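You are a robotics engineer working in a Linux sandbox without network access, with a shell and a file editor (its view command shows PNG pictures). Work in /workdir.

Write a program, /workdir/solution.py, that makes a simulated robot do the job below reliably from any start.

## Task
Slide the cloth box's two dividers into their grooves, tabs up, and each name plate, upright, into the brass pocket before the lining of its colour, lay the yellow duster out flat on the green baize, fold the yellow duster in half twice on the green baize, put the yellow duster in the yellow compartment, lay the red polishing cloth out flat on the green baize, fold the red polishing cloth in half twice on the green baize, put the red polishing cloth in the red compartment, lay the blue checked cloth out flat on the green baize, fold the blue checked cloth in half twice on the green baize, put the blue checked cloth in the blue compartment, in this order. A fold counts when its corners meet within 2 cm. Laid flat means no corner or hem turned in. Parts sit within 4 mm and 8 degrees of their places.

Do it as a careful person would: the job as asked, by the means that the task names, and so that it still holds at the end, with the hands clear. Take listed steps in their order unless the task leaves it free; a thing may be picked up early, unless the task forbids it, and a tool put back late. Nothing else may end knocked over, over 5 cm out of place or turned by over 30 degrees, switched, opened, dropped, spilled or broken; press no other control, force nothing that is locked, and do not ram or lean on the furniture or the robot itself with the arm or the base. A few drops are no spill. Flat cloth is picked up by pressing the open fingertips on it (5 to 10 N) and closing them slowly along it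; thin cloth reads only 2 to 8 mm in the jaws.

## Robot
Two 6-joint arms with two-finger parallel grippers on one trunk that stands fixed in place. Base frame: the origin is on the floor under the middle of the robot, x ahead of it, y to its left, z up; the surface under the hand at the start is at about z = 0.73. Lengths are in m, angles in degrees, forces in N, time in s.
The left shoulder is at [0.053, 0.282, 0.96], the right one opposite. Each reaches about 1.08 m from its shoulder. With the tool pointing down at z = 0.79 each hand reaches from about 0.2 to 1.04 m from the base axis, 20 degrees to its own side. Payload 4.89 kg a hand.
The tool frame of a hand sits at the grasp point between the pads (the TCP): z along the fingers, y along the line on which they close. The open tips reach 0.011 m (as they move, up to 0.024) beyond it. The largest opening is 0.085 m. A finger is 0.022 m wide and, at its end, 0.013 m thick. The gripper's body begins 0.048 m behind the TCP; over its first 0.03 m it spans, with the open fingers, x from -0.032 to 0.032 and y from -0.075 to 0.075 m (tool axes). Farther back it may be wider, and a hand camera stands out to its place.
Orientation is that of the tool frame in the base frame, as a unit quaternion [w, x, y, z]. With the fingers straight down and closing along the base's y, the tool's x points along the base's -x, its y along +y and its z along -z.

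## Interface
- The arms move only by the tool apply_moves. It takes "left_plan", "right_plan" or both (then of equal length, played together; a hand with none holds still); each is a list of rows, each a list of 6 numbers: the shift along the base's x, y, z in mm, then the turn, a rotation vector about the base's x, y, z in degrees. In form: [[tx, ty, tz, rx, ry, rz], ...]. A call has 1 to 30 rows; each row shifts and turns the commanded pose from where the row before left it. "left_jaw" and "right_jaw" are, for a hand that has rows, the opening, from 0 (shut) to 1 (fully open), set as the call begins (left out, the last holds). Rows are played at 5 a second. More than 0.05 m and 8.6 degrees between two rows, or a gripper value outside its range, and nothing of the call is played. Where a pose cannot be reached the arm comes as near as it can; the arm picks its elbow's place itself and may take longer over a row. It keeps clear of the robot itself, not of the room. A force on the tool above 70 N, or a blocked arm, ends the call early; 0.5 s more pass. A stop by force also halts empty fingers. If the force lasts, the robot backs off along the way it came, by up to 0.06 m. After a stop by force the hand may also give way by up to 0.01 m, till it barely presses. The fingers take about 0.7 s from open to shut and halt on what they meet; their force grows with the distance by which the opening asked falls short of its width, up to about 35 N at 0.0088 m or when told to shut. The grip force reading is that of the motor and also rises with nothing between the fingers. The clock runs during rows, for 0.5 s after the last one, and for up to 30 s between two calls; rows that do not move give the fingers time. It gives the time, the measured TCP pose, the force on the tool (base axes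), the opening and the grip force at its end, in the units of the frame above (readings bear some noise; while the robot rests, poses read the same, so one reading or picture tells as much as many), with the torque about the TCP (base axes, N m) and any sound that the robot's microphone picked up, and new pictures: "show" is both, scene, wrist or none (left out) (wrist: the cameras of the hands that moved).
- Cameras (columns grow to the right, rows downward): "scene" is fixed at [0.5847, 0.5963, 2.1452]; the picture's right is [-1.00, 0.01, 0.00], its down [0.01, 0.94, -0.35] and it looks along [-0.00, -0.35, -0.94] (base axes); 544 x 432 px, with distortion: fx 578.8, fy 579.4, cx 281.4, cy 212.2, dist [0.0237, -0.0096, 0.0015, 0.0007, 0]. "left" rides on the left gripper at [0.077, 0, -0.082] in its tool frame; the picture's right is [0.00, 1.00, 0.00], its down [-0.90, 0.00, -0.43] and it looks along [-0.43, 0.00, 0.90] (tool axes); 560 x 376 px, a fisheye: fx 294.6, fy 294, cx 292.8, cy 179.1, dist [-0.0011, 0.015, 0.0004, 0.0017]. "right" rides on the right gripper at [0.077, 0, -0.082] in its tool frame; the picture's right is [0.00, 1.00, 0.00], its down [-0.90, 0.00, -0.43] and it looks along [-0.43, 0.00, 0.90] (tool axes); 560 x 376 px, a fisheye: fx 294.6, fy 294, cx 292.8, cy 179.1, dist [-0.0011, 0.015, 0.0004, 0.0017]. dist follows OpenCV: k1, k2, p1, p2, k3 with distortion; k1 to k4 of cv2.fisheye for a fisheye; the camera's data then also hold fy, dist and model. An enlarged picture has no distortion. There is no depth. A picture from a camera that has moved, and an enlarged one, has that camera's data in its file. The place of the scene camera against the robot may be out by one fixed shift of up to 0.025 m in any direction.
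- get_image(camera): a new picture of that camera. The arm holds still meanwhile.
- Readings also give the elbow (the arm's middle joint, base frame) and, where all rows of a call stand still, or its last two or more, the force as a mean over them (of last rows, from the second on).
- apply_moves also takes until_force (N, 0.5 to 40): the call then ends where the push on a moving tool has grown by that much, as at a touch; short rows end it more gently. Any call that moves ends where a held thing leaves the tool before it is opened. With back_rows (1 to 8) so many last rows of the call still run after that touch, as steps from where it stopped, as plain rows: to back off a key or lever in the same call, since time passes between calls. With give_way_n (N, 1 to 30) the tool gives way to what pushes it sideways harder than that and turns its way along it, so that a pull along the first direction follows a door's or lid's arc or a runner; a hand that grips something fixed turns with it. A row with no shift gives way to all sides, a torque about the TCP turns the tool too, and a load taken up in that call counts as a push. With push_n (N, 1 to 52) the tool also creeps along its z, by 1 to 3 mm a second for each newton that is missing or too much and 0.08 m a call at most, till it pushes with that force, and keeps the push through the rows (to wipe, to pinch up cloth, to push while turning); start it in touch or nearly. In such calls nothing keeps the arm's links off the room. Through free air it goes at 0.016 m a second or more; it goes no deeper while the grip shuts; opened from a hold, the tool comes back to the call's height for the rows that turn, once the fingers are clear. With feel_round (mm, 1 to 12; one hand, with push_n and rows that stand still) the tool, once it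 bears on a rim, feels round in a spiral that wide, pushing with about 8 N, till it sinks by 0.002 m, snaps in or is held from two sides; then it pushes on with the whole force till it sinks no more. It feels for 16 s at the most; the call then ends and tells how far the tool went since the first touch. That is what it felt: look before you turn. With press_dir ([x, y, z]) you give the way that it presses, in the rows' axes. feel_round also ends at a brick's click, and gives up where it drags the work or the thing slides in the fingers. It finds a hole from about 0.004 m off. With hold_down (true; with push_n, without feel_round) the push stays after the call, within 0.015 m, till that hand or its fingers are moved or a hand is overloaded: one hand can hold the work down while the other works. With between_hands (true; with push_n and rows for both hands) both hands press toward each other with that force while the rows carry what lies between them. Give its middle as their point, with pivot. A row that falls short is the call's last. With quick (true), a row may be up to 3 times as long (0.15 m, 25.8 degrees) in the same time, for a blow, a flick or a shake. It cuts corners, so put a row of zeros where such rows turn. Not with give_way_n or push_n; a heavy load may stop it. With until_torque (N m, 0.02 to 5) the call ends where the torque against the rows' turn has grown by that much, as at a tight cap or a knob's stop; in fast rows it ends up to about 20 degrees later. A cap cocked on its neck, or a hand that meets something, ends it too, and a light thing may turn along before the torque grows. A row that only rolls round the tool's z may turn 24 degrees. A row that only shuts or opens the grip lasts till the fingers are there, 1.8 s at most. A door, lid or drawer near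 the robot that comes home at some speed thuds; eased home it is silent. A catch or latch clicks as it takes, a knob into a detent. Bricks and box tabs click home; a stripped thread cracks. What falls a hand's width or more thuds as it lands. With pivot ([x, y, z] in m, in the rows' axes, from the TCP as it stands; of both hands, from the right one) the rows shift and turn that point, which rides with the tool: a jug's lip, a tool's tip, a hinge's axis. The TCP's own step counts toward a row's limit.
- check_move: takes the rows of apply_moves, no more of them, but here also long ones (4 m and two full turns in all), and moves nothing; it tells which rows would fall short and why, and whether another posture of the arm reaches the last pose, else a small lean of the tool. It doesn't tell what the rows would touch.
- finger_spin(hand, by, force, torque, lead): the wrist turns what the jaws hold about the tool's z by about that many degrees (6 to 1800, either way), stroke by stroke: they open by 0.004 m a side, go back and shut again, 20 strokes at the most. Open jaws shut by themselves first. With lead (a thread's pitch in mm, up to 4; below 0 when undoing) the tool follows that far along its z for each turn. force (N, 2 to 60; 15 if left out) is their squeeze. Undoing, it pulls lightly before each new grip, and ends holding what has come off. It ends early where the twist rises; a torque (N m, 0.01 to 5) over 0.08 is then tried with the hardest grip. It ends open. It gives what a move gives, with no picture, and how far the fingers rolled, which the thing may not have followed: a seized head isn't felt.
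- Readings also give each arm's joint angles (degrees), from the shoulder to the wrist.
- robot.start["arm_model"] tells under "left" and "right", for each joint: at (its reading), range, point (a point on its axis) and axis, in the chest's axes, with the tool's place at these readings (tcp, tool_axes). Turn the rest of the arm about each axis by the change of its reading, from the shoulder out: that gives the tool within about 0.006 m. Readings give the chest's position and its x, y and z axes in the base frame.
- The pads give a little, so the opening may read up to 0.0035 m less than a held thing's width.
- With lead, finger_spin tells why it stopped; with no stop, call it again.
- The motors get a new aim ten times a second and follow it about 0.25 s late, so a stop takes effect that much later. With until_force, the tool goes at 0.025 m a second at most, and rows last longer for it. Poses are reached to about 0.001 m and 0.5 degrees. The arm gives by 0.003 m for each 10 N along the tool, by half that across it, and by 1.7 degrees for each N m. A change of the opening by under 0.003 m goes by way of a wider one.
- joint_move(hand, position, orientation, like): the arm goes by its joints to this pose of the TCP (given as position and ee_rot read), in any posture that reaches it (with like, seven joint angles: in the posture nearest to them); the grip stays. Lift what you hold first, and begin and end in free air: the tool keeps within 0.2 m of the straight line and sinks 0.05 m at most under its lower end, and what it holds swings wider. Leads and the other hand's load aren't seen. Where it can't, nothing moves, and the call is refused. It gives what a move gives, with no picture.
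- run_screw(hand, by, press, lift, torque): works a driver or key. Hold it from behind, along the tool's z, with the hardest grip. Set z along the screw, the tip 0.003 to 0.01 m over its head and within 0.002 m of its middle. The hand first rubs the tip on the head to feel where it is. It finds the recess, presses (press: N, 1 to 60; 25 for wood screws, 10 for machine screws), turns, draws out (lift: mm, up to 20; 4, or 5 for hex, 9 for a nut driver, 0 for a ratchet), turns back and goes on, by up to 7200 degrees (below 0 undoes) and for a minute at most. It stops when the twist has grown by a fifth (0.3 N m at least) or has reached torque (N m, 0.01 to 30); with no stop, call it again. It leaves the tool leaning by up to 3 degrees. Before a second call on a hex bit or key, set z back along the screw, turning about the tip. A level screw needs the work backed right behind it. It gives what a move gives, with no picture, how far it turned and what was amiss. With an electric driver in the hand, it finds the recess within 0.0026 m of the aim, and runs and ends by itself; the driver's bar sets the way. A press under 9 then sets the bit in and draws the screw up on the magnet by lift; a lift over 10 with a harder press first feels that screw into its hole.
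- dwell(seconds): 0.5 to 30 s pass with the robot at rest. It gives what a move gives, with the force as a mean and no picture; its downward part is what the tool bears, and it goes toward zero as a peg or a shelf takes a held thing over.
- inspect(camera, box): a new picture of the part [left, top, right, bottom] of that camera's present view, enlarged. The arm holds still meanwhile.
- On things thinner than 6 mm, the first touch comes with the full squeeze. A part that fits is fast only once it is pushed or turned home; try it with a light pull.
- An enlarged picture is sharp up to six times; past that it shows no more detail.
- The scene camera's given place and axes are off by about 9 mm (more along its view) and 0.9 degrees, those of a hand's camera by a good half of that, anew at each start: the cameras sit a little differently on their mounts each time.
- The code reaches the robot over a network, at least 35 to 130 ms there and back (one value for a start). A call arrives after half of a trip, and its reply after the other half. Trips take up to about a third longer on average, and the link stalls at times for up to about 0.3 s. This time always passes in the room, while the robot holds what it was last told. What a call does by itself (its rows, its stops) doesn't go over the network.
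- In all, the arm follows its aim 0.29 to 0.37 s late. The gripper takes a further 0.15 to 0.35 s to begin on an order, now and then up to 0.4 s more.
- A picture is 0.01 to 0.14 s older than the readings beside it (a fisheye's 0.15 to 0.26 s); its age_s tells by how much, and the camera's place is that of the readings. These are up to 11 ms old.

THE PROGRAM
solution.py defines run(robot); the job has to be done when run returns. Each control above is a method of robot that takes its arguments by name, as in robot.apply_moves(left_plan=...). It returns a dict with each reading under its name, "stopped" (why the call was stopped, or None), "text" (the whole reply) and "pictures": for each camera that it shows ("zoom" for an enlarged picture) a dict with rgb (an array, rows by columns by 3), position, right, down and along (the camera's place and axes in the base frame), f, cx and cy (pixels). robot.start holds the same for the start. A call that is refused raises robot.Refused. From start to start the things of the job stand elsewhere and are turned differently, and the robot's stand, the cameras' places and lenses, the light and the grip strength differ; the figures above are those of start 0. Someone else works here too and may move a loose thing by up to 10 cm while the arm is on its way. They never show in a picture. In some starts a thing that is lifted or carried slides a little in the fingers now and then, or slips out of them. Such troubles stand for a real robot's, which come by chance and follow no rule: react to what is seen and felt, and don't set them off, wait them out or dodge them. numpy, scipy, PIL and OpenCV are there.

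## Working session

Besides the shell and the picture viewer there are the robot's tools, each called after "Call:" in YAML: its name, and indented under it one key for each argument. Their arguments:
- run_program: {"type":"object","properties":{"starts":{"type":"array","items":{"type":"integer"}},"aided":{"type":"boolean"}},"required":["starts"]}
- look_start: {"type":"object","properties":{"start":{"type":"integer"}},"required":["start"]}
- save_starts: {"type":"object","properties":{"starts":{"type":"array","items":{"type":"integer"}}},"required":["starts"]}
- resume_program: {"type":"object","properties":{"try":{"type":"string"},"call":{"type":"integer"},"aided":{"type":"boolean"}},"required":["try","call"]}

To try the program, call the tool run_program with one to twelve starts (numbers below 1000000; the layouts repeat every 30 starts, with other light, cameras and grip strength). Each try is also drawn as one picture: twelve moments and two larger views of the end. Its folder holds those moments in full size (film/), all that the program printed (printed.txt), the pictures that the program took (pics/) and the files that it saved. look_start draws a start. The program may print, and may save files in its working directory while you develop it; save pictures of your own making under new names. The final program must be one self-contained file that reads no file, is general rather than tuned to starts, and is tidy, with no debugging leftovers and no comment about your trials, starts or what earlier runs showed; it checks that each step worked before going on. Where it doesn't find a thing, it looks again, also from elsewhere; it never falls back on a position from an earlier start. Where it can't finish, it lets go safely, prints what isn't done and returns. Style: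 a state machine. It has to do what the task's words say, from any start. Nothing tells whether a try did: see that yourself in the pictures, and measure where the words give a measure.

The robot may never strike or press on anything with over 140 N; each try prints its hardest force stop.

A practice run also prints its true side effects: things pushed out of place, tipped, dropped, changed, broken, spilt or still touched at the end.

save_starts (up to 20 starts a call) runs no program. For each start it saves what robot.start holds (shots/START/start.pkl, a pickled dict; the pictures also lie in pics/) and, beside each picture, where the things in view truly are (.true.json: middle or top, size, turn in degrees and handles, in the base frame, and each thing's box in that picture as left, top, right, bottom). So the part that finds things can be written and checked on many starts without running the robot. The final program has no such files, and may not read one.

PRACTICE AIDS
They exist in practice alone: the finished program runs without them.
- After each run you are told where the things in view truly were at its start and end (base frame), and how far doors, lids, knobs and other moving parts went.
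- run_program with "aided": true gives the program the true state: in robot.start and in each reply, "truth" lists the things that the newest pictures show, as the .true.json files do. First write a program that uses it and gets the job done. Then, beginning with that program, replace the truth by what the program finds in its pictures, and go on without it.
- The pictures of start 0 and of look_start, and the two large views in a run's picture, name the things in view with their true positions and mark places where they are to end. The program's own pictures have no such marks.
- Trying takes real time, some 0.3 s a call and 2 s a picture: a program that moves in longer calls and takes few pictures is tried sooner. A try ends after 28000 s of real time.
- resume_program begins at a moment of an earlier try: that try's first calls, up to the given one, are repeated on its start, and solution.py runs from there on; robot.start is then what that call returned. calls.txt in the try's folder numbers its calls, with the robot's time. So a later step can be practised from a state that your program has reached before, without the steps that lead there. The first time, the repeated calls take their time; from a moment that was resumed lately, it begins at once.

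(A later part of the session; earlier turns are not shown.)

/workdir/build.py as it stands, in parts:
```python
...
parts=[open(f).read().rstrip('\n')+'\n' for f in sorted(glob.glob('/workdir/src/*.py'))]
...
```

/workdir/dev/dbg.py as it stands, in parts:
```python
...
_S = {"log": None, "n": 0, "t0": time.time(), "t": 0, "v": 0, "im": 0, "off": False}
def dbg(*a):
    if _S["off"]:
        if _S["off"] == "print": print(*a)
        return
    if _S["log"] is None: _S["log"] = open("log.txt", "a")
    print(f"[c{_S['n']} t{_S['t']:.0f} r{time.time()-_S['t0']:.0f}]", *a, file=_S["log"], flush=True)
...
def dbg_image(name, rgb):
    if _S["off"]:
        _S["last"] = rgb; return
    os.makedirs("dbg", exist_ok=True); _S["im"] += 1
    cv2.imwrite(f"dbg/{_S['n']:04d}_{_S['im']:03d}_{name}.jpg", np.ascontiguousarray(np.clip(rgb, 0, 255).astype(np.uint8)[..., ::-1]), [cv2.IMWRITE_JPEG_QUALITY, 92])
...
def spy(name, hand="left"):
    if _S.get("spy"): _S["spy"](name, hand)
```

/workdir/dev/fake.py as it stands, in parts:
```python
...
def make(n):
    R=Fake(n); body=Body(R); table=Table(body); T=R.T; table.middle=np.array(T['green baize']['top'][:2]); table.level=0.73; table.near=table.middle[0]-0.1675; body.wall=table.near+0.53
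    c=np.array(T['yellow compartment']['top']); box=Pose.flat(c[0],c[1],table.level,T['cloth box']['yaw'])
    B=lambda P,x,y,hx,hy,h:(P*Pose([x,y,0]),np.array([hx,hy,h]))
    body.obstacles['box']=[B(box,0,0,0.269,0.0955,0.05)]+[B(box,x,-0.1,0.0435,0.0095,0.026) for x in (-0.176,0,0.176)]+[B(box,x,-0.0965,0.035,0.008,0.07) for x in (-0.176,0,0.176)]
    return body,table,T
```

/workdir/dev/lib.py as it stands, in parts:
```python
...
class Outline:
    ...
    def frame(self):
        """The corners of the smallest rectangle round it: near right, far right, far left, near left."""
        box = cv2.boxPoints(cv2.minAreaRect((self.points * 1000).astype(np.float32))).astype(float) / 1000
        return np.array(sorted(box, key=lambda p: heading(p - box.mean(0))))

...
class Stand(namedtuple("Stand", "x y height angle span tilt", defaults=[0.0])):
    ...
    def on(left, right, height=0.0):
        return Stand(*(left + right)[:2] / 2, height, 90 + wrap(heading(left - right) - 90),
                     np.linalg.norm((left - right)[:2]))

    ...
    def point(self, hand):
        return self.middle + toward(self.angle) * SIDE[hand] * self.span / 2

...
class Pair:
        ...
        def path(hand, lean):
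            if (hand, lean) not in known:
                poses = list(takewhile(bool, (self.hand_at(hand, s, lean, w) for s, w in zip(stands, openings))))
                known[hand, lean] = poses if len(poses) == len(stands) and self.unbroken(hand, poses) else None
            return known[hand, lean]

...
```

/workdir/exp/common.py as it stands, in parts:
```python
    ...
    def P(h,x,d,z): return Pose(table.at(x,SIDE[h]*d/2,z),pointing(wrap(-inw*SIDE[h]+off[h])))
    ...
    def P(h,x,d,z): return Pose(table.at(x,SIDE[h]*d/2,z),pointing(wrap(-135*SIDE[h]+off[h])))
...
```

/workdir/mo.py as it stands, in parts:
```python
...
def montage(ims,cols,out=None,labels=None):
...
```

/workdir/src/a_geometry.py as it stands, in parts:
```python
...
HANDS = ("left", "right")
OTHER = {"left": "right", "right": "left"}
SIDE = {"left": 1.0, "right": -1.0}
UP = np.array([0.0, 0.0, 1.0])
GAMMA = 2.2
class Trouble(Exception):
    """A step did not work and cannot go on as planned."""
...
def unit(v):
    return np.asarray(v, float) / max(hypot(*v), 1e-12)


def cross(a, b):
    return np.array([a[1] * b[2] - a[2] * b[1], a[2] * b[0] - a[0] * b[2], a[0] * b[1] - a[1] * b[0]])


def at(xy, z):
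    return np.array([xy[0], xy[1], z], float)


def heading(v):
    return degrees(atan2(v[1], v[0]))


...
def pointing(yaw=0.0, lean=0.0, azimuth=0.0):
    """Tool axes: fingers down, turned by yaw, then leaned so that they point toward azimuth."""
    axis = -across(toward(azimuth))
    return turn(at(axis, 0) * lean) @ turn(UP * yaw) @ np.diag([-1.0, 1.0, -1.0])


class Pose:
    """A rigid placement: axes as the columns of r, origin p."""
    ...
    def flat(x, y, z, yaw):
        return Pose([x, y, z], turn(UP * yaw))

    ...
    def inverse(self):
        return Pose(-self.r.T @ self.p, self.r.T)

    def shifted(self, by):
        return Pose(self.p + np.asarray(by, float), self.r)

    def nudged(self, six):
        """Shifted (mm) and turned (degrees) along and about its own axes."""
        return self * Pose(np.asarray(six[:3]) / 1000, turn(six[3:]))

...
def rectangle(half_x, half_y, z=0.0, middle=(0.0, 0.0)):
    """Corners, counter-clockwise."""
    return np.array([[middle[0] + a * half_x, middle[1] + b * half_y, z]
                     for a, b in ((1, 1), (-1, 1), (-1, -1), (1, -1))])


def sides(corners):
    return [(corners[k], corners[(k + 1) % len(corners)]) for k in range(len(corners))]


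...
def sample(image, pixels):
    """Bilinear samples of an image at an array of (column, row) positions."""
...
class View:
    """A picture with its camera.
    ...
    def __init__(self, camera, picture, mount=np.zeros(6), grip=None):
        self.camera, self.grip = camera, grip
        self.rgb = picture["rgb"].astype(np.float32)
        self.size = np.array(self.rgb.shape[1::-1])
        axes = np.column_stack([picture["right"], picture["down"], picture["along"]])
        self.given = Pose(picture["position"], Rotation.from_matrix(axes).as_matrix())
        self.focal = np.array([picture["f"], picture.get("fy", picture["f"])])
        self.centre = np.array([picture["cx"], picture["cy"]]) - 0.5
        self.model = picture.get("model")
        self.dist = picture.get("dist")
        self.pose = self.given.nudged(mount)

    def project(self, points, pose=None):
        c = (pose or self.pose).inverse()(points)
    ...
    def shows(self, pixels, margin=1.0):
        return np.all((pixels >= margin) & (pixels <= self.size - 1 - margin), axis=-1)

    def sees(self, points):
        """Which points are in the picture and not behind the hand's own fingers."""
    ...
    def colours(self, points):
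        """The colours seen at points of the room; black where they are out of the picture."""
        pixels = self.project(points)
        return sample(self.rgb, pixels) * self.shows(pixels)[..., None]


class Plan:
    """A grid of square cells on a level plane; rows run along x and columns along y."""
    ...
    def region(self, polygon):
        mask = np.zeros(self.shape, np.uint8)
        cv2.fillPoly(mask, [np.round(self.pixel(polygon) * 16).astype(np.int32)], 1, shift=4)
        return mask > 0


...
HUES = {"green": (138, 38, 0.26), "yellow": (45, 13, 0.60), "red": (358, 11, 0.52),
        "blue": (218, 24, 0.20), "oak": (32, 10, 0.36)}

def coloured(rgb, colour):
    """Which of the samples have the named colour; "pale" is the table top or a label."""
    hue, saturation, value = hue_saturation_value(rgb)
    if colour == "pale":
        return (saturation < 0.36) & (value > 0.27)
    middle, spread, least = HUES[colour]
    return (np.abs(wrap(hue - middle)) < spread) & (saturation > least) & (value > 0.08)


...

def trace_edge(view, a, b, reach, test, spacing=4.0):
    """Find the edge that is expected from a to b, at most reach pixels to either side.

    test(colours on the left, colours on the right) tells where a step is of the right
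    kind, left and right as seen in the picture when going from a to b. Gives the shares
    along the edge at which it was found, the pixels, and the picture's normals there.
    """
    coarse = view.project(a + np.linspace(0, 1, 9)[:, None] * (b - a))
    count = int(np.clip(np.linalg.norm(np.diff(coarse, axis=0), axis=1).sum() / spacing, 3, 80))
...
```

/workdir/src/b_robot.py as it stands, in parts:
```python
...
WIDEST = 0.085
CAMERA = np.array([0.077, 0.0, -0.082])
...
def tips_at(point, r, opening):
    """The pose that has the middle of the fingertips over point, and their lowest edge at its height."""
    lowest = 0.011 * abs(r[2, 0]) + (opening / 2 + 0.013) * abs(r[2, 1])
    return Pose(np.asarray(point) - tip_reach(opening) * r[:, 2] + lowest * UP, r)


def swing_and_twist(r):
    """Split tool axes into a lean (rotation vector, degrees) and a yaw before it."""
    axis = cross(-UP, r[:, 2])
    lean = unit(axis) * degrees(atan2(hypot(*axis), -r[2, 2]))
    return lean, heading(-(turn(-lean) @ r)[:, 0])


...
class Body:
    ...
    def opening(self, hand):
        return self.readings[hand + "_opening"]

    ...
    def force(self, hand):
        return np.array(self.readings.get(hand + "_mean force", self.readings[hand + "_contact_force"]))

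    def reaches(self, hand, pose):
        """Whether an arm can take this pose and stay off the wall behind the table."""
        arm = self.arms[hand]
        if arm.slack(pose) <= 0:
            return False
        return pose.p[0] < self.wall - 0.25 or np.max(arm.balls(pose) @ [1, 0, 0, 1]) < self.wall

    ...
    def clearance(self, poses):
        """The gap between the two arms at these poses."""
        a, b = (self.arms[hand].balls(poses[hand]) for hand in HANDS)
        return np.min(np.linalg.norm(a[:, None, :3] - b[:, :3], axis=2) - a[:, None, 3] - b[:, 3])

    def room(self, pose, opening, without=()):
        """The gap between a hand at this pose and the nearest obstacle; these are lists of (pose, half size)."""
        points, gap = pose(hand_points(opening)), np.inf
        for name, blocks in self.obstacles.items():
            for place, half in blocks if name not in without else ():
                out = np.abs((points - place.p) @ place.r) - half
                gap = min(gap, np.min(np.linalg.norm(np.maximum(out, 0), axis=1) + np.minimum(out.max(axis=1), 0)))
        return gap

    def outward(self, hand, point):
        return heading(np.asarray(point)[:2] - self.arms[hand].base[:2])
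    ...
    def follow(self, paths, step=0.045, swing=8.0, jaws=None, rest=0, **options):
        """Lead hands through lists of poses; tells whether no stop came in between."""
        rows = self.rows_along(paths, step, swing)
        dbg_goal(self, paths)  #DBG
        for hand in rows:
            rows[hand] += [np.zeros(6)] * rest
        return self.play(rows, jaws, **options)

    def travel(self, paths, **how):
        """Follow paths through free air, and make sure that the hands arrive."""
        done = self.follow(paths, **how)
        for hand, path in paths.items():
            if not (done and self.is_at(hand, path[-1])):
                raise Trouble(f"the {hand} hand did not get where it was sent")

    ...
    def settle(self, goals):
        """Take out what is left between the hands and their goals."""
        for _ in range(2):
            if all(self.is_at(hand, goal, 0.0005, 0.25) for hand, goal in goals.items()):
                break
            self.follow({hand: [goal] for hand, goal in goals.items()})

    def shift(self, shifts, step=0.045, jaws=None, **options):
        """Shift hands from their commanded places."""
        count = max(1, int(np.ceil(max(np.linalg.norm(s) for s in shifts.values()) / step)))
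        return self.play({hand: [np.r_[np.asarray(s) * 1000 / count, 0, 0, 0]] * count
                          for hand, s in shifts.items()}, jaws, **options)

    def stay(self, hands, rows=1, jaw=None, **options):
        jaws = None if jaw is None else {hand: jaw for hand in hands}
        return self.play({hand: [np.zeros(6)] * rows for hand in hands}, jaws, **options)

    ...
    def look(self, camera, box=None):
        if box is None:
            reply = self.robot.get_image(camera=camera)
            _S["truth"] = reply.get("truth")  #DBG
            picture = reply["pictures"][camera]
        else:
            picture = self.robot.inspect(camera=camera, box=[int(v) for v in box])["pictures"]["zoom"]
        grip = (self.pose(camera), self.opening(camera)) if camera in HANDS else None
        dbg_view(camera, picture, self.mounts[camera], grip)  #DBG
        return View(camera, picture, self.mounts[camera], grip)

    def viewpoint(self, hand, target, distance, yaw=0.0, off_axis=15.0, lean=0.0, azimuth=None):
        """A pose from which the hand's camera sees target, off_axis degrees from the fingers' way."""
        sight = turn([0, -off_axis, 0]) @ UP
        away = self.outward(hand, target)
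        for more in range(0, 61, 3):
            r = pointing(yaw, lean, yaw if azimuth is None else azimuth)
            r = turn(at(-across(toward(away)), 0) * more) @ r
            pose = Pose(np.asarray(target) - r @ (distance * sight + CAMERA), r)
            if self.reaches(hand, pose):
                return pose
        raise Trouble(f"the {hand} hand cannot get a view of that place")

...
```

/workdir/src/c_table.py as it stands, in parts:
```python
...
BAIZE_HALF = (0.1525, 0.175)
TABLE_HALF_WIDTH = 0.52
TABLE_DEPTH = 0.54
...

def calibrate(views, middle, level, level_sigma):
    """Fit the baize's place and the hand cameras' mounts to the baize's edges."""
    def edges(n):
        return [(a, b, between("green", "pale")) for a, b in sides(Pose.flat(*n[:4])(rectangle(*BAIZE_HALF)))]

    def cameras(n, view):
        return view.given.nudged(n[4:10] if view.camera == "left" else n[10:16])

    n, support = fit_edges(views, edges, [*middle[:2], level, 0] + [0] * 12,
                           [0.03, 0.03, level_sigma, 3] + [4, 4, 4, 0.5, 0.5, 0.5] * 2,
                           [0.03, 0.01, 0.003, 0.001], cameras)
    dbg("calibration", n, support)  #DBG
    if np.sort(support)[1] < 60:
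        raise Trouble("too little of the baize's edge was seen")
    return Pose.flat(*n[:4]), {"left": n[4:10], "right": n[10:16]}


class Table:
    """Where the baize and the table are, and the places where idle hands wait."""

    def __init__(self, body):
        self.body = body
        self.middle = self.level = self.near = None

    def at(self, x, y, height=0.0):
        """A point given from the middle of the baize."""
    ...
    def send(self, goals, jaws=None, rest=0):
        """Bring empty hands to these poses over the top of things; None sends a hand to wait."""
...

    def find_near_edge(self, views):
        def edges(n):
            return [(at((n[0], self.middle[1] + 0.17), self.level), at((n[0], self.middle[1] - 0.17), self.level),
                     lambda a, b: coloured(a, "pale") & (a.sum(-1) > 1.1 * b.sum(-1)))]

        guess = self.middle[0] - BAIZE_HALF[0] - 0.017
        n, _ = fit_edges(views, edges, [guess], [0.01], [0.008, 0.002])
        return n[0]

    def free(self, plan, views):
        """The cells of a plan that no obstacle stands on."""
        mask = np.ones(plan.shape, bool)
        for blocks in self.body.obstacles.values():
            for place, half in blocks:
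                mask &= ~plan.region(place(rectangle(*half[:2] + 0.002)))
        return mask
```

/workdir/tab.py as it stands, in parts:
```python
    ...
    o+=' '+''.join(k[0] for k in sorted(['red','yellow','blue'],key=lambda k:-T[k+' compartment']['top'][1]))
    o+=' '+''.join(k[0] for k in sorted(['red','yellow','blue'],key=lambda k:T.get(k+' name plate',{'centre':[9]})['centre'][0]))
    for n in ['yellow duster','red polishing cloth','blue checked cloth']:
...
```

View /workdir/v/a.png

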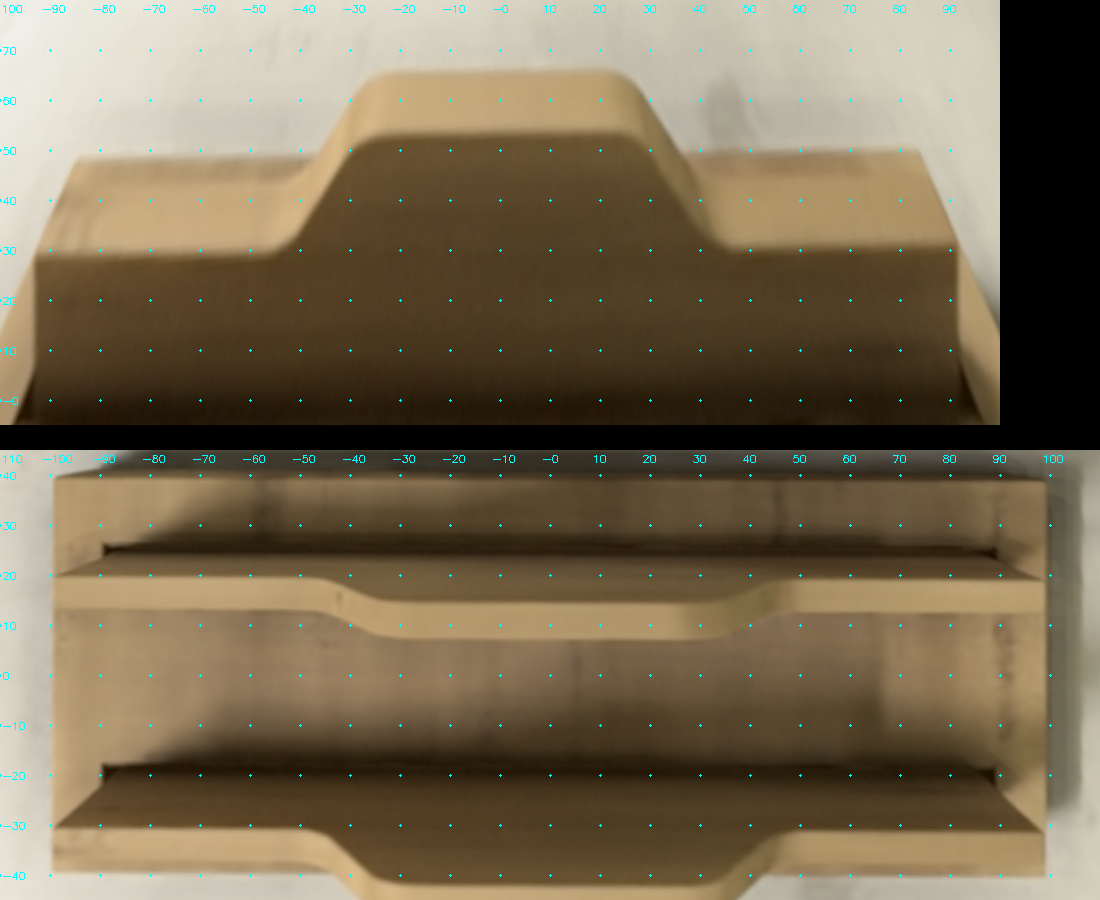

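```bash
cd /workdir; cp -r src /tmp/src_022; python3 - <<'E'
import re
s=open('src/a_geometry.py').read()
i=s.index('def trace_edge'); 
s=s[:i]+'''Edge = namedtuple("Edge", "a b test hull", defaults=[None])
Fit = namedtuple("Fit", "numbers place found expected")


def between(left, right):
    """An edge test for two named colours."""
    return lambda a, b: coloured(a, left) & coloured(b, right)


def silhouette(half_x, half_y, low, high, colour):
    """The edges that can bound the picture of a cuboid of one colour."""
    def test(a, b):
        return coloured(a, colour) & ~coloured(b, colour)

    foot, top = (rectangle(half_x, half_y, z) for z in (low, high))
    return [Edge(*ends, test, np.vstack([foot, top]))
            for pair in sides(foot) + sides(top) + list(zip(foot, top)) for ends in (pair, pair[::-1])]


def trace_edge(view, a, b, reach, test, spacing=4.0):
    """Find the edge that is expected from a to b, at most reach pixels to either side.

    test(colours on the left, colours on the right) tells where a step is of the right
    kind, left and right as seen in the picture when going from a to b. Gives a row (share
    along the edge, pixel, normal) for each find, and the number of places that were in view.
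    """
    coarse = view.project(a + np.linspace(0, 1, 9)[:, None] * (b - a))
    count = int(np.clip(np.linalg.norm(np.diff(coarse, axis=0), axis=1).sum() / spacing, 3, 80))
    share = (np.arange(count) + 0.5) / count
    points = a + share[:, None] * (b - a)
    pixels = view.project(points)
    along = view.project(points + 1e-3 * (b - a)) - pixels
    along /= np.maximum(np.linalg.norm(along, axis=1, keepdims=True), 1e-9)
    normal = np.column_stack([-along[:, 1], along[:, 0]])
    offsets = np.arange(-np.ceil(reach) - 3.5, np.ceil(reach) + 3.6, 0.5)
    lines = pixels[:, None] + offsets[:, None] * normal[:, None]
    profile = sum(sample(view.rgb, lines + k * along[:, None]) for k in (-1.0, 0.0, 1.0)) / 3
    inner = np.arange(7, len(offsets) - 7)
    before, after = profile[:, inner - 6], profile[:, inner + 6]
    step = np.linalg.norm(profile[:, inner + 2] - profile[:, inner - 2], axis=-1)
    fitting = test(before, after) & view.shows(lines[:, inner - 7], 2) & view.shows(lines[:, inner + 7], 2)
    best = np.argmax(step * fitting, axis=1)
    k = np.arange(count)
    in_view = view.sees(points)
    good = fitting[k, best] & (step[k, best] > 10) & in_view
    left, right = before[k, best] ** GAMMA, after[k, best] ** GAMMA
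    window = profile[k[:, None], inner[best][:, None] + np.arange(-5, 6)] ** GAMMA
    blend = np.einsum("nkc,nc->nk", window - left[:, None], right - left)
    blend /= np.maximum(np.sum((right - left) ** 2, axis=1), 1.0)[:, None]
    where = offsets[inner[best]] + 0.5 * (5.5 - np.clip(blend, 0, 1).sum(axis=1))
    return np.column_stack([share, pixels + where[:, None] * normal, normal])[good], in_view.sum()


def trace_edges(view, edges, place, reach):
    """Trace the edges of a thing at a place, reach metres to either side; each row begins with its edge's index."""
    finds, expected = [np.zeros((0, 6))], np.zeros(len(edges))
    eye = place.inverse()(view.pose.p)
    for index, (a, b, test, hull) in enumerate(edges):
        if hull is None or np.max((hull - eye) @ cross(a - eye, b - eye)) < 1e-12:
            width = reach * view.focal[0] / np.linalg.norm((a + b) / 2 - eye)
            rows, expected[index] = trace_edge(view, place(a), place(b), max(width, 1.5), test)
            finds.append(np.column_stack([np.full(len(rows), index), rows]))
    return np.vstack(finds), expected


def fit_edges(views, edges, place, sigma, reaches, camera=lambda numbers, view: view.pose):
    """Fit numbers so that a thing's edges lie on those in the pictures.

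    place(numbers) is the thing's pose and camera(numbers, view) that of a view; the numbers
    begin at zero and may stray by about sigma; reaches are the search widths of the passes.
    """
    sigma = np.array(sigma, float)
    scaled = np.zeros(len(sigma))
    ends = np.array([edge[:2] for edge in edges])

    def misses(trial, finds):
        out = []
        for view, rows in zip(views, finds):
            a, b = ends[rows[:, 0].astype(int)].transpose(1, 0, 2)
            seen = view.project(place(trial * sigma)(a + rows[:, 1:2] * (b - a)), camera(trial * sigma, view))
            out.append(np.sum((seen - rows[:, 2:4]) * rows[:, 4:6], axis=1) / view.grain)
        return np.concatenate(out + [0.4 * trial])

    for reach in reaches:
        finds, expected = zip(*(trace_edges(view, edges, place(scaled * sigma), reach) for view in views))
        for loss, scale in (("soft_l1", 0.4), ("cauchy", 0.6)):
            scaled = least_squares(misses, scaled, loss=loss, f_scale=scale, max_nfev=20, args=(finds,)).x
        for view in views:
            view.pose = camera(scaled * sigma, view)
    indices = np.vstack(finds)[:, 0].astype(int)
    found = np.bincount(indices, np.abs(misses(scaled, finds)[:len(indices)]) < 1.0, len(edges))
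    dbg_fit(views, edges, place(scaled * sigma), finds)  #DBG
    return Fit(scaled * sigma, place(scaled * sigma), found, sum(expected))


def search(views, marks, low, high, level):
    """The upright place between low and high where a thing's marks agree best with the views, and that share.

    marks are pairs of a colour test and points of one height in the thing's own frame.
    """
    cell = 0.004
    radius = int(max(np.abs(points[:, :2]).sum(1).max() for _, points in marks) / cell) + 1
    maps = []
    for test, points in marks:
        plan = Plan(np.array(low) - radius * cell, np.array(high) + radius * cell, level + points[0, 2], cell)
        seen = [view.sees(plan.points) for view in views]
        agreed = sum(test(view.colours(plan.points)) & mask for view, mask in zip(views, seen))
        maps.append((agreed / np.maximum(sum(seen), 1)).astype(np.float32))
    rows, columns = np.array(plan.shape) - 2 * radius

    def best_at(yaw):
        total = np.zeros((rows, columns), np.float32)
        for (_, points), share in zip(marks, maps):
            for row, column in np.round(Pose.flat(0, 0, 0, yaw)(points)[:, :2] / cell).astype(int) + radius:
                total += share[row:row + rows, column:column + columns] / len(points)
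        _, score, _, pixel = cv2.minMaxLoc(cv2.blur(total, (2, 2), anchor=(0, 0)))
        return score / len(marks), yaw, plan.place(np.array(pixel) + radius + 0.5)

    _, yaw, _ = max((best_at(yaw) for yaw in range(0, 360, 4)), key=lambda entry: entry[0])
    score, yaw, middle = max((best_at(yaw + more) for more in range(-3, 4)), key=lambda entry: entry[0])
    return Pose.flat(*middle, level, yaw), score
'''
s=s.replace('''        self.pose = self.given.nudged(mount)
''','''        self.pose = self.given.nudged(mount)
        self.grain = max(1.0, self.focal[0] / 600)
''')
s=s.replace('''    if colour == "pale":
        return (saturation < 0.36) & (value > 0.27)
''','''    if colour == "pale":
        return (saturation < 0.36) & (value > 0.27)
''')
open('src/a_geometry.py','w').write(s)

s=open('src/c_table.py').read()
i=s.index('def calibrate'); j=s.index('class Table')
s=s[:i]+'''def calibrate(views, middle, level, level_sigma):
    """Fit the baize's place and the hand cameras' mounts to the baize's edges."""
    def mount(numbers, hand):
        return numbers[4:10] if hand == "left" else numbers[10:16]

    for view in views:
        view.pose = view.given
    fit = fit_edges(views, [Edge(a, b, between("green", "pale")) for a, b in sides(rectangle(*BAIZE_HALF))],
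                    lambda numbers: Pose.flat(*numbers[:4] + (*middle, level, 0)),
                    [0.03, 0.03, level_sigma, 3] + [4, 4, 4, 0.5, 0.5, 0.5] * 2, [0.03, 0.01, 0.003, 0.001],
                    lambda numbers, view: view.given.nudged(mount(numbers, view.camera)))
    dbg("calibration", fit.numbers, fit.found)  #DBG
    if np.sort(fit.found)[1] < 60:
        raise Trouble("too little of the baize's edge was seen")
    return fit.place, {hand: mount(fit.numbers, hand) for hand in HANDS}


'''+s[j:]
i=s.index('    def find_near_edge'); 
s=s[:i]+'''    def find_near_edge(self, views):
        edge = Edge(at((0, 0.17), 0), at((0, -0.17), 0), lambda a, b: coloured(a, "pale") & (a.sum(-1) > 1.1 * b.sum(-1)))
        guess = Pose(self.at(-BAIZE_HALF[0] - 0.017, 0))
        return fit_edges(views, [edge], lambda numbers: guess.shifted([numbers[0], 0, 0]), [0.01], [0.008, 0.002]).place.p[0]

    @property
    def bounds(self):
        """Two opposite corners of the table top."""
        return (np.array([self.near, self.middle[1] - TABLE_HALF_WIDTH]),
                np.array([self.near + TABLE_DEPTH, self.middle[1] + TABLE_HALF_WIDTH]))

    def overview(self, ahead=0.11):
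        """Four views that cover the table between them."""
        views = []
        for sideways in (0.16, 0.4):
            self.send({hand: self.body.viewpoint(hand, self.at(ahead, sideways * SIDE[hand]), 0.45, 0, 13)
                       for hand in HANDS}, jaws={hand: WIDEST for hand in HANDS}, rest=2)
            views += [self.body.look(hand) for hand in HANDS]
        return views

    def nearest_hand(self, point):
        return min(HANDS, key=lambda hand: np.linalg.norm(self.body.arms[hand].base[:2] - point[:2]))

    def close_views(self, point, distance, apart, hand=None):
        """Two views of a point, from either side of it."""
        body, hand = self.body, hand or self.nearest_hand(point)
        views = []
        for side in sorted((-1, 1), key=lambda side: side * (point[1] - body.pose(hand).p[1])):
            pose = body.viewpoint(hand, point + [0, side * apart / 2, 0], distance, 0, 13)
            self.send({OTHER[hand]: None, hand: pose}, jaws={hand: WIDEST}, rest=2)
            views.append(body.look(hand))
        return views

    def free(self, plan, views):
        """The cells of a plan that no obstacle stands on."""
        mask = np.ones(plan.shape, bool)
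        for blocks in self.body.obstacles.values():
            for place, half in blocks:
                mask &= ~plan.region(place(rectangle(*half[:2] + 0.002)))
        return mask
'''
open('src/c_table.py','w').write(s)

s=open('src/b_robot.py').read()
s=s.replace('''            for place, half in blocks if name not in without else ():
                out = np.abs((points - place.p) @ place.r) - half
                gap = min(gap, np.min(np.linalg.norm(np.maximum(out, 0), axis=1) + np.minimum(out.max(axis=1), 0)))
        return gap
''','''            for place, half in blocks if name not in without else ():
                if np.max(np.abs((pose.p - place.p) @ place.r) - half) < 0.14:
                    out = np.abs((points - place.p) @ place.r) - half
                    gap = min(gap, np.min(np.linalg.norm(np.maximum(out, 0), axis=1) + np.minimum(out.max(axis=1), 0)))
        return gap
''')
s=s.replace('''    def viewpoint(self, hand, target''','''    def zoom(self, hand, points, margin=0.015):
        """An enlarged view of these points and a margin round them."""
        view = self.look(hand)
        pixels = view.project(np.asarray(points)[:, None] + margin * np.vstack([np.eye(3), -np.eye(3)])).reshape(-1, 2)
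        low = np.clip(pixels.min(0), 0, view.size - 20)
        return self.look(hand, [*low, *np.clip(pixels.max(0), low + 19, view.size - 1)])

    def viewpoint(self, hand, target''')
open('src/b_robot.py','w').write(s)

s=open('dev/dbg.py').read()
s+='''def dbg_fit(views, edges, place, finds):
    _S["fit"] = (views, edges, place, finds)
def fit_picture(k=0, scale=1):
    views, edges, place, finds = _S["fit"]; v = views[k]
    im = cv2.resize(v.rgb.astype(np.uint8), None, fx=scale, fy=scale, interpolation=cv2.INTER_CUBIC); P = lambda p: np.round(((p + 0.5) * scale - 0.5) * 16).astype(np.int32)
    for i in set(finds[k][:, 0].astype(int)) | {i for i, e in enumerate(edges) if e.hull is None}:
        cv2.polylines(im, [P(v.project(place(np.linspace(edges[i].a, edges[i].b, 10))))], False, (0, 255, 255), 1, cv2.LINE_AA, 4)
    for r in finds[k]: cv2.circle(im, tuple(int(x) for x in P(r[2:4])), 16, (255, 0, 255), -1, cv2.LINE_AA, 4)
    return im
def dbg_shot(name, k=0):
    im = fit_picture(k); s = 560 / im.shape[1]
    dbg_image(name, cv2.resize(im, None, fx=s, fy=s, interpolation=cv2.INTER_AREA))
'''
open('dev/dbg.py','w').write(s)
E
cat > src/d_things.py <<'E'
# ---------------------------------------------------------------- the box, the blocks and the parts

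COLOURS = ("yellow", "red", "blue")
LININGS = {"red": -0.176, "yellow": 0.0, "blue": 0.176}
RIM = 0.05
FLOOR = 0.006


def solid(x, y, half_x, half_y, height):
    return Pose([x, y, height / 2]), np.array([half_x, half_y, height / 2])


def ring(half_x, half_y, z, middle=(0.0, 0.0), spacing=0.02):
    """Points round a rectangle."""
    return np.vstack([np.linspace(a, b, int(np.linalg.norm(b - a) / spacing) + 1, endpoint=False)
                      for a, b in sides(rectangle(half_x, half_y, z, middle))])


def any_of(*colours):
    return lambda rgb: np.any([coloured(rgb, colour) for colour in colours], axis=0)


class Holder:
    """A loose thing that stands on the table and holds parts."""

    name, marks, edges, solids = "", (), (), ()
    least_share = 0.4

    def __init__(self, body, table):
        self.body, self.table = body, table
        self.place = None
        self.parts = {}

    def put(self, place):
        self.place = place
        self.body.obstacles[self.name] = [(place * pose, half) for pose, half in self.solids]
        for part, seat in self.parts.items():
            self.body.obstacles[part.name] = [(place * seat * pose, half) for pose, half in part.solids]

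    def fit(self, views, start=None, reaches=(0.008, 0.003, 0.001)):
        """Refine its place from these views; tells whether they show it there."""
        start = start or self.place
        fit = fit_edges(views, self.edges, lambda n: start.nudged([n[0], n[1], 0, 0, 0, n[2]]), [6, 6, 3], reaches)
        ways = np.array([unit(edge.b - edge.a) for edge in self.edges])
        good = min(fit.found @ np.abs(ways[:, :2])) > 20 and fit.found.sum() > self.least_share * fit.expected.sum()
        dbg("fit", self.name, good, fit.numbers, fit.found.sum(), fit.expected.sum(), fit.place.p, fit.place.yaw, off_truth(self.name, fit.place))  #DBG
        if good:
            self.put(fit.place)
        return good

    def spot(self, views):
        """Search the table for it in these views; tells whether it was found."""
        low, high = self.table.bounds
        place, share = search(views, self.marks, low + 0.03, high - 0.03, self.table.level)
        dbg("search", self.name, share, place.p, place.yaw, off_truth(self.name, place))  #DBG
        return share > 0.6 and self.fit(views, place)

    def locate(self, hand=None):
        """Look at it from near; if it is not there, search the table and look again."""
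        for ahead in (0.11, 0.0, 0.2, None):
            if self.place:
                views = self.table.close_views(self.place.p + 0.02 * UP, *self.viewing, hand)
                if self.fit(views) or self.spot(views):
                    return views
            if ahead is not None:
                self.spot(self.table.overview(ahead))
        raise Trouble(f"the {self.name} was not found")


class Box(Holder):
    """The cloth box: x runs from its red to its blue end, and the pockets are on its -y side."""

    name = "cloth box"
    viewing = (0.26, 0.2)
    least_share = 0.2
    marks = [(any_of(colour), ring(0.064, 0.068, FLOOR, (x, 0), 0.03)) for colour, x in LININGS.items()] + [
        (any_of("pale", *COLOURS), np.vstack([ring(0.04, 0.04, FLOOR, (x, 0), 0.06) for x in LININGS.values()])),
        (any_of("mahogany"), ring(0.265, 0.0915, RIM, spacing=0.04))]
    edges = [Edge(a, b, between("pale", colour)) for colour, x in LININGS.items()
             for a, b in sides(rectangle(0.0535, 0.0573, FLOOR, (x, 0)))]
    solids = [solid(0, 0, 0.269, 0.0955, FLOOR)] + [
        *(solid(0, y, 0.269, 0.004, RIM) for y in (-0.0915, 0.0915)),
        *(solid(x, 0, 0.004, 0.0955, RIM) for x in (-0.265, 0.265)),
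        *(solid(x, -0.1025, 0.0435, 0.007, 0.026) for x in LININGS.values())]
    grooves = [Pose.flat(x, 0, FLOOR, 90) for x in (-0.088, 0.088)]
    pockets = {colour: Pose([x, -0.1025, 0.004]) for colour, x in LININGS.items()}


class Block(Holder):
    """An oak block with slots along its x, in which parts stand at first."""

    viewing = (0.22, 0.12)

    def __init__(self, body, table, name, half, slots):
        super().__init__(body, table)
        self.name, self.slots = name, slots
        self.marks = [(any_of("oak"), ring(*np.array(half) - 0.006, 0.02)),
                      (lambda rgb: ~coloured(rgb, "oak"), ring(*np.array(half) + 0.01, 0.015))]
        self.edges = silhouette(*half, 0, 0.02, "oak")
        self.solids = [solid(0, 0, *half, 0.02)]


class Part:
    """A flat part; its origin is the middle of its foot, x runs along it and y through it."""

    def __init__(self, name, colour, length, thickness, heights, tab, entry):
        """heights are those of its ends and of its middle, tab is the length of its top, and entry the depth of its seat."""
        self.name, self.colour, self.entry = name, colour, entry
        self.length, self.thickness, self.height = length, thickness, heights[1]
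        self.edges = silhouette(length / 2, thickness / 2, 0, heights[0], colour)
        self.solids = [solid(0, 0, length / 2, thickness / 2, heights[0]), solid(0, 0, tab / 2, thickness / 2, heights[1])]
        self.corners = np.vstack([rectangle(length / 2, thickness / 2, z) for z in (0, self.height)])


def divider(name):
    return Part(name, "oak", 0.174, 0.006, (0.044, 0.066), 0.07, RIM - FLOOR)


def plate(colour):
    return Part(colour + " name plate", colour, 0.07, 0.004, (0.064, 0.064), 0.07, 0.022)


# ---------------------------------------------------------------- fitting a part

HALF_TURN = Pose.flat(0, 0, 0, 180)
CARRY = 0.095

Grasp = namedtuple("Grasp", "hand tool width seat")


class Fitter:
    """Takes one part from where it stands, and slides it into its seat in the box."""

    def __init__(self, body, table, box, part):
        self.body, self.table, self.box, self.part = body, table, box, part
        self.hand = self.tool = self.width = self.seat = None

    def holds(self):
        """Ways to hold the part by its top, as (cost, the tool's pose in the part's frame, width), the best first."""
        part, found = self.part, []
        for yaw, lean, depth in product((0, 180, 90, -90), range(-48, 49, 6), (0.032, 0.024, 0.017)):
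            width = part.length if yaw % 180 else part.thickness
            r = pointing(yaw, lean, yaw)
            if width < WIDEST - 0.01:
                tips = at(r[:2, 2] * depth * 0.4, part.height - depth)
                found.append((abs(lean) + 40 * bool(yaw % 180) - 500 * depth, tips_at(tips, r, width), width))
        return sorted(found, key=lambda entry: entry[0])

    def gape(self, width):
        return min(width + 0.018, WIDEST)

    def fits_at(self, hand, place, tool, width):
        """Whether a hand can hold the part at a place and over it, and open there."""
        pose = place * tool
        return (all(self.body.reaches(hand, pose.shifted(lift * UP)) for lift in (0, CARRY))
                and min(self.body.room(pose, opening, [self.part.name]) for opening in (width, self.gape(width))) > 0.0025)

    def choose(self, place, seats):
        """The least awkward grasp that serves both where the part stands and in one of these seats."""
        options = []
        for hand, seat in product(HANDS, [seat * flip for seat in seats for flip in (Pose([0, 0, 0]), HALF_TURN)]):
            arm = self.body.arms[hand]
            for cost, tool, width in self.holds():
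                if len(options) and cost > min(options)[0]:
                    break
                if all(self.fits_at(hand, where, tool, width) for where in (self.box.place * seat, place)):
                    ends = [where * tool for where in (place, self.box.place * seat)]
                    cost += sum(abs(arm.yaw(pose) - arm.heading(pose)) / 15 + 2 * hypot(*pose.p - arm.base) for pose in ends)
                    if self.showing(hand, tool):
                        options.append((cost, len(options), Grasp(hand, tool, width, seat)))
        if not options:
            raise Trouble(f"no hand can take the {self.part.name} to its place")
        dbg("grasp", min(options)[0], min(options)[2].hand, min(options)[2].width, swing_and_twist((place * min(options)[2].tool).r), min(options)[2].tool.p)  #DBG
        return min(options)[2]

    def showing(self, hand, tool):
        """Poses of both hands in which one holds the part low over the baize, and the other looks at it."""
        other, side = OTHER[hand], SIDE[OTHER[hand]]
        for aside, yaw in product((0.05, -0.02, -0.09), (0, 25, -25)):
            place = Pose.flat(*self.table.at(0, aside * side, 0.045), yaw - swing_and_twist(tool.r)[1])
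            r = pointing(0, 25, -90 * side)
            eye = place([0, 0, 0.03]) + [-0.08, 0.23 * side, 0.16]
            poses = {hand: place * tool, other: Pose(eye - r @ CAMERA, r)}
            if all(self.body.reaches(*entry) for entry in poses.items()) and self.body.clearance(poses) > 0.015:
                return poses
        return None

    def still_held(self):
        if abs(self.body.opening(self.hand) - self.width + 0.001) > 0.003:
            raise Trouble(f"the {self.part.name} is not in the hand")

    def take(self, place, grasp):
        body = self.body
        self.hand, self.tool, self.width, self.seat = grasp
        hand, pose = self.hand, place * self.tool
        self.table.send({OTHER[hand]: None, hand: pose.shifted(0.05 * UP)}, jaws={hand: self.gape(self.width)}, rest=2)
        spy("over", hand)  #DBG
        if not body.follow({hand: [pose]}, step=0.005, until_force=5):
            raise Trouble(f"the hand met something on its way down to the {self.part.name}")
        body.stay([hand], 1, jaw=0)
        self.still_held()
        body.shift({hand: 0.025 * UP}, step=0.008)
        body.travel({hand: [pose.shifted(CARRY * UP)]}, step=0.03)

    def gauge(self):
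        """Show the part to the other hand's camera, to learn how it sits in the fingers."""
        body, hand, other = self.body, self.hand, OTHER[self.hand]
        poses = self.showing(hand, self.tool)
        body.travel({hand: [poses[hand].shifted((CARRY - 0.045) * UP), poses[hand]]}, step=0.04)
        self.table.send({other: poses[other]}, rest=2)
        self.still_held()
        held, inside = body.pose(hand), self.tool.inverse()
        view = body.zoom(other, (held * inside)(self.part.corners), 0.025)
        fit = fit_edges([view], self.part.edges, lambda n: held.nudged(n) * inside, [5, 0.1, 5, 0.1, 5, 0.1], (0.016, 0.005, 0.0015))
        dbg("gauge", fit.numbers, fit.found[fit.expected > 0], fit.expected[fit.expected > 0], off_truth(self.part.name, fit.place))  #DBG
        dbg_shot("gauge")  #DBG
        if fit.found.sum() < 0.4 * fit.expected.sum():
            raise Trouble(f"the {self.part.name} was not made out in the hand")
        self.tool = fit.place.inverse() * held

    def over_seat(self, lift, six=np.zeros(6)):
        return (self.box.place * self.seat).shifted(lift * UP).nudged(six) * self.tool

    def insert(self):
        body, hand, part = self.body, self.hand, self.part
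        self.table.send({OTHER[hand]: None})
        body.travel({hand: [body.pose(hand).shifted((CARRY - 0.045) * UP), self.over_seat(CARRY)]}, step=0.04, rest=2)
        if not self.box.fit([body.look(hand)]):
            raise Trouble("the box is not where it was")
        dbg_shot("hover")  #DBG
        self.still_held()
        body.travel({hand: [self.over_seat(part.entry + 0.02), self.over_seat(part.entry + 0.005)]}, step=0.02, rest=2)
        body.settle({hand: self.over_seat(part.entry + 0.005)})
        spy("mouth", hand)  #DBG
        body.shift({hand: -(part.entry + 0.009) * UP}, step=0.004, until_force=6)
        body.stay([hand], 2)
        short = body.pose(hand).p[2] - self.over_seat(0).p[2]
        dbg("inserted", part.name, short, body.force(hand), body.pose(hand).p - self.over_seat(0).p)  #DBG
        self.still_held()
        return short < 0.003

    def release(self):
        self.body.stay([self.hand], 1, jaw=self.gape(self.width))
        self.body.shift({self.hand: 0.06 * UP}, step=0.02)
        self.box.parts[self.part] = self.seat
        self.box.put(self.box.place)
E
python3 - <<'E'
s=open('/workdir/src/a_geometry.py').read()
s=s.replace('''"oak": (32, 10, 0.36)}''','''"oak": (33, 9, 0.36), "mahogany": (14, 13, 0.25)}''')
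open('/workdir/src/a_geometry.py','w').write(s)
s=open('/workdir/dev/dbg.py').read()
s+='''def note_truth(reply):
    for t in reply.get("truth") or []:
        _S.setdefault("T", {}).setdefault(t["name"], [])
    for name in {t["name"] for t in reply.get("truth") or []}:
        _S["T"][name] = [t for t in reply["truth"] if t["name"] == name]
def off_truth(name, place):
    T = _S.get("T", {}); p = place.p
    if "divider" in name: name = "divider"
    if name == "cloth box":
        if name not in T: return None
        t = T[name][0]; p = place([0, -0.007, 0.025])
    else:
        if not T.get(name): return None
        t = min(T[name], key=lambda t: np.linalg.norm(np.array(t["centre"]) - p)); p = place([0, 0, t["size"][2] / 2])
    per = 360 if name == "cloth box" else 180
    return "off", np.round((p - t["centre"]) * 1000, 1).tolist(), round((place.yaw - t["yaw"] + (90 if name in ("divider", "slotted block") else 0) + per / 2) % per - per / 2, 1), t.get("tilt")
'''
open('/workdir/dev/dbg.py','w').write(s)
s=open('/workdir/src/b_robot.py').read()
s=s.replace('''            _S["truth"] = reply.get("truth")  #DBG
''','''            _S["truth"] = reply.get("truth"); note_truth(reply)  #DBG
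''')
open('/workdir/src/b_robot.py','w').write(s)
E
python3 build.py; cat > dev/t_r.py <<'E'
import sys,pickle,time; sys.path[:0]=['/workdir/dev','/workdir']
from fake import *
from mo import montage
_S['off']='print'
def load(s):
    D,T=pickle.load(open(f'/workdir/runs/005_start{s}/data.pkl','rb')); m=pickle.load(open(f'/workdir/dev/cal/{s}.pkl','rb'))[0]
    return [(t,View(h,p,m[h],(Pose(P,R.as_matrix()),0.085))) for i,(t,h,p,r,P,R) in enumerate(D) if p is not None and h!='scene'],T
ims=[]
for s in (0,7):
    body,table,T=make(s); V,_=load(s); _S['T']={k:(v if isinstance(v,list) else [v]) for k,v in T.items()}
    for th,tag in ((Box(body,table),'box'),(Block(body,table,'slotted block',(0.1,0.04),()),'slotted block'),(Block(body,table,'plate block',(0.045,0.07),()),'plate block')):
        vs=[v for t,v in V if t==tag][:2]; t=time.time(); th.spot(vs); print(time.time()-t); ims+=[fit_picture(k)[...,::-1] for k in range(len(vs))]
montage(ims,3,'/workdir/v/a.png')
E
cd dev; python3 t_r.py
```

```text
Traceback (most recent call last):
  File "/workdir/dev/t_r.py", line 4, in <module>
    _S['off']='print'
    ^^
NameError: name '_S' is not defined
```

```bash
cd /workdir/dev; sed -i 's/^from fake import \*/from fake import *; from dbg import _S/' t_r.py; python3 t_r.py
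```

```text
search cloth box 0.8920609474182128 [ 0.8905 -0.06    0.73  ] -91.0 ('off', [-1.5, 1.1, 0.0], 0.0, 0)
fit cloth box True [ 0.4417  2.5146 -0.4297] 427.0 530.0 [ 0.893  -0.0605  0.73  ] -91.42967766157105 ('off', [1.0, 0.7, 0.0], -0.4, 0)
1.624513864517212
search slotted block 0.9675099849700928 [ 0.8185 -0.4     0.73  ] 2.0 ('off', [1.5, -0.0, 0.0], 0.0, 0)
fit slotted block True [-1.3177 -0.2003 -0.3594] 178.0 319.0 [ 0.8172 -0.4002  0.73  ] 1.6405691110949372 ('off', [0.2, -0.2, 0.0], -0.4, 0)
0.7669720649719238
search plate block 0.8806816339492798 [ 0.5785 -0.384   0.73  ] -108.00000000000001 ('off', [-1.5, 2.0, 0.0], 1.0, 0)
fit plate block True [ 1.7491  1.6973 -1.5549] 161.0 272.0 [ 0.5796 -0.3862  0.73  ] -109.55492419995045 ('off', [-0.4, -0.2, 0.0], -0.6, 0)
0.6861233711242676
search cloth box 0.8726202011108398 [ 0.8995 -0.056   0.73  ] 91.0 ('off', [0.5, 3.1, 0.0], 0.0, 0)
fit cloth box True [-3.4446  0.3528  0.4376] 483.0 530.0 [ 0.8992 -0.0595  0.73  ] 91.43761919603661 ('off', [0.2, -0.3, 0.0], 0.4, 0)
1.9607574939727783
search slotted block 0.9590774774551392 [ 0.8075 -0.404   0.73  ] 0.0 ('off', [-0.5, 3.0, 0.0], 1.0, 0)
fit slotted block True [ 0.2624 -3.6682 -0.7317] 185.0 232.0 [ 0.8078 -0.4077  0.73  ] -0.7317007892798569 ('off', [-0.2, -0.7, 0.0], 0.3, 0)
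0.7311885356903076
search plate block 0.8693179488182068 [ 0.6115 -0.372   0.73  ] 87.0 ('off', [3.5, -2.0, 0.0], 1.0, 0)
fit plate block True [ 1.1856  4.4318 -1.1393] 155.0 204.0 [ 0.6071 -0.3706  0.73  ] 85.8606566869689 ('off', [-0.9, -0.6, 0.0], -0.1, 0)
0.6328339576721191
```

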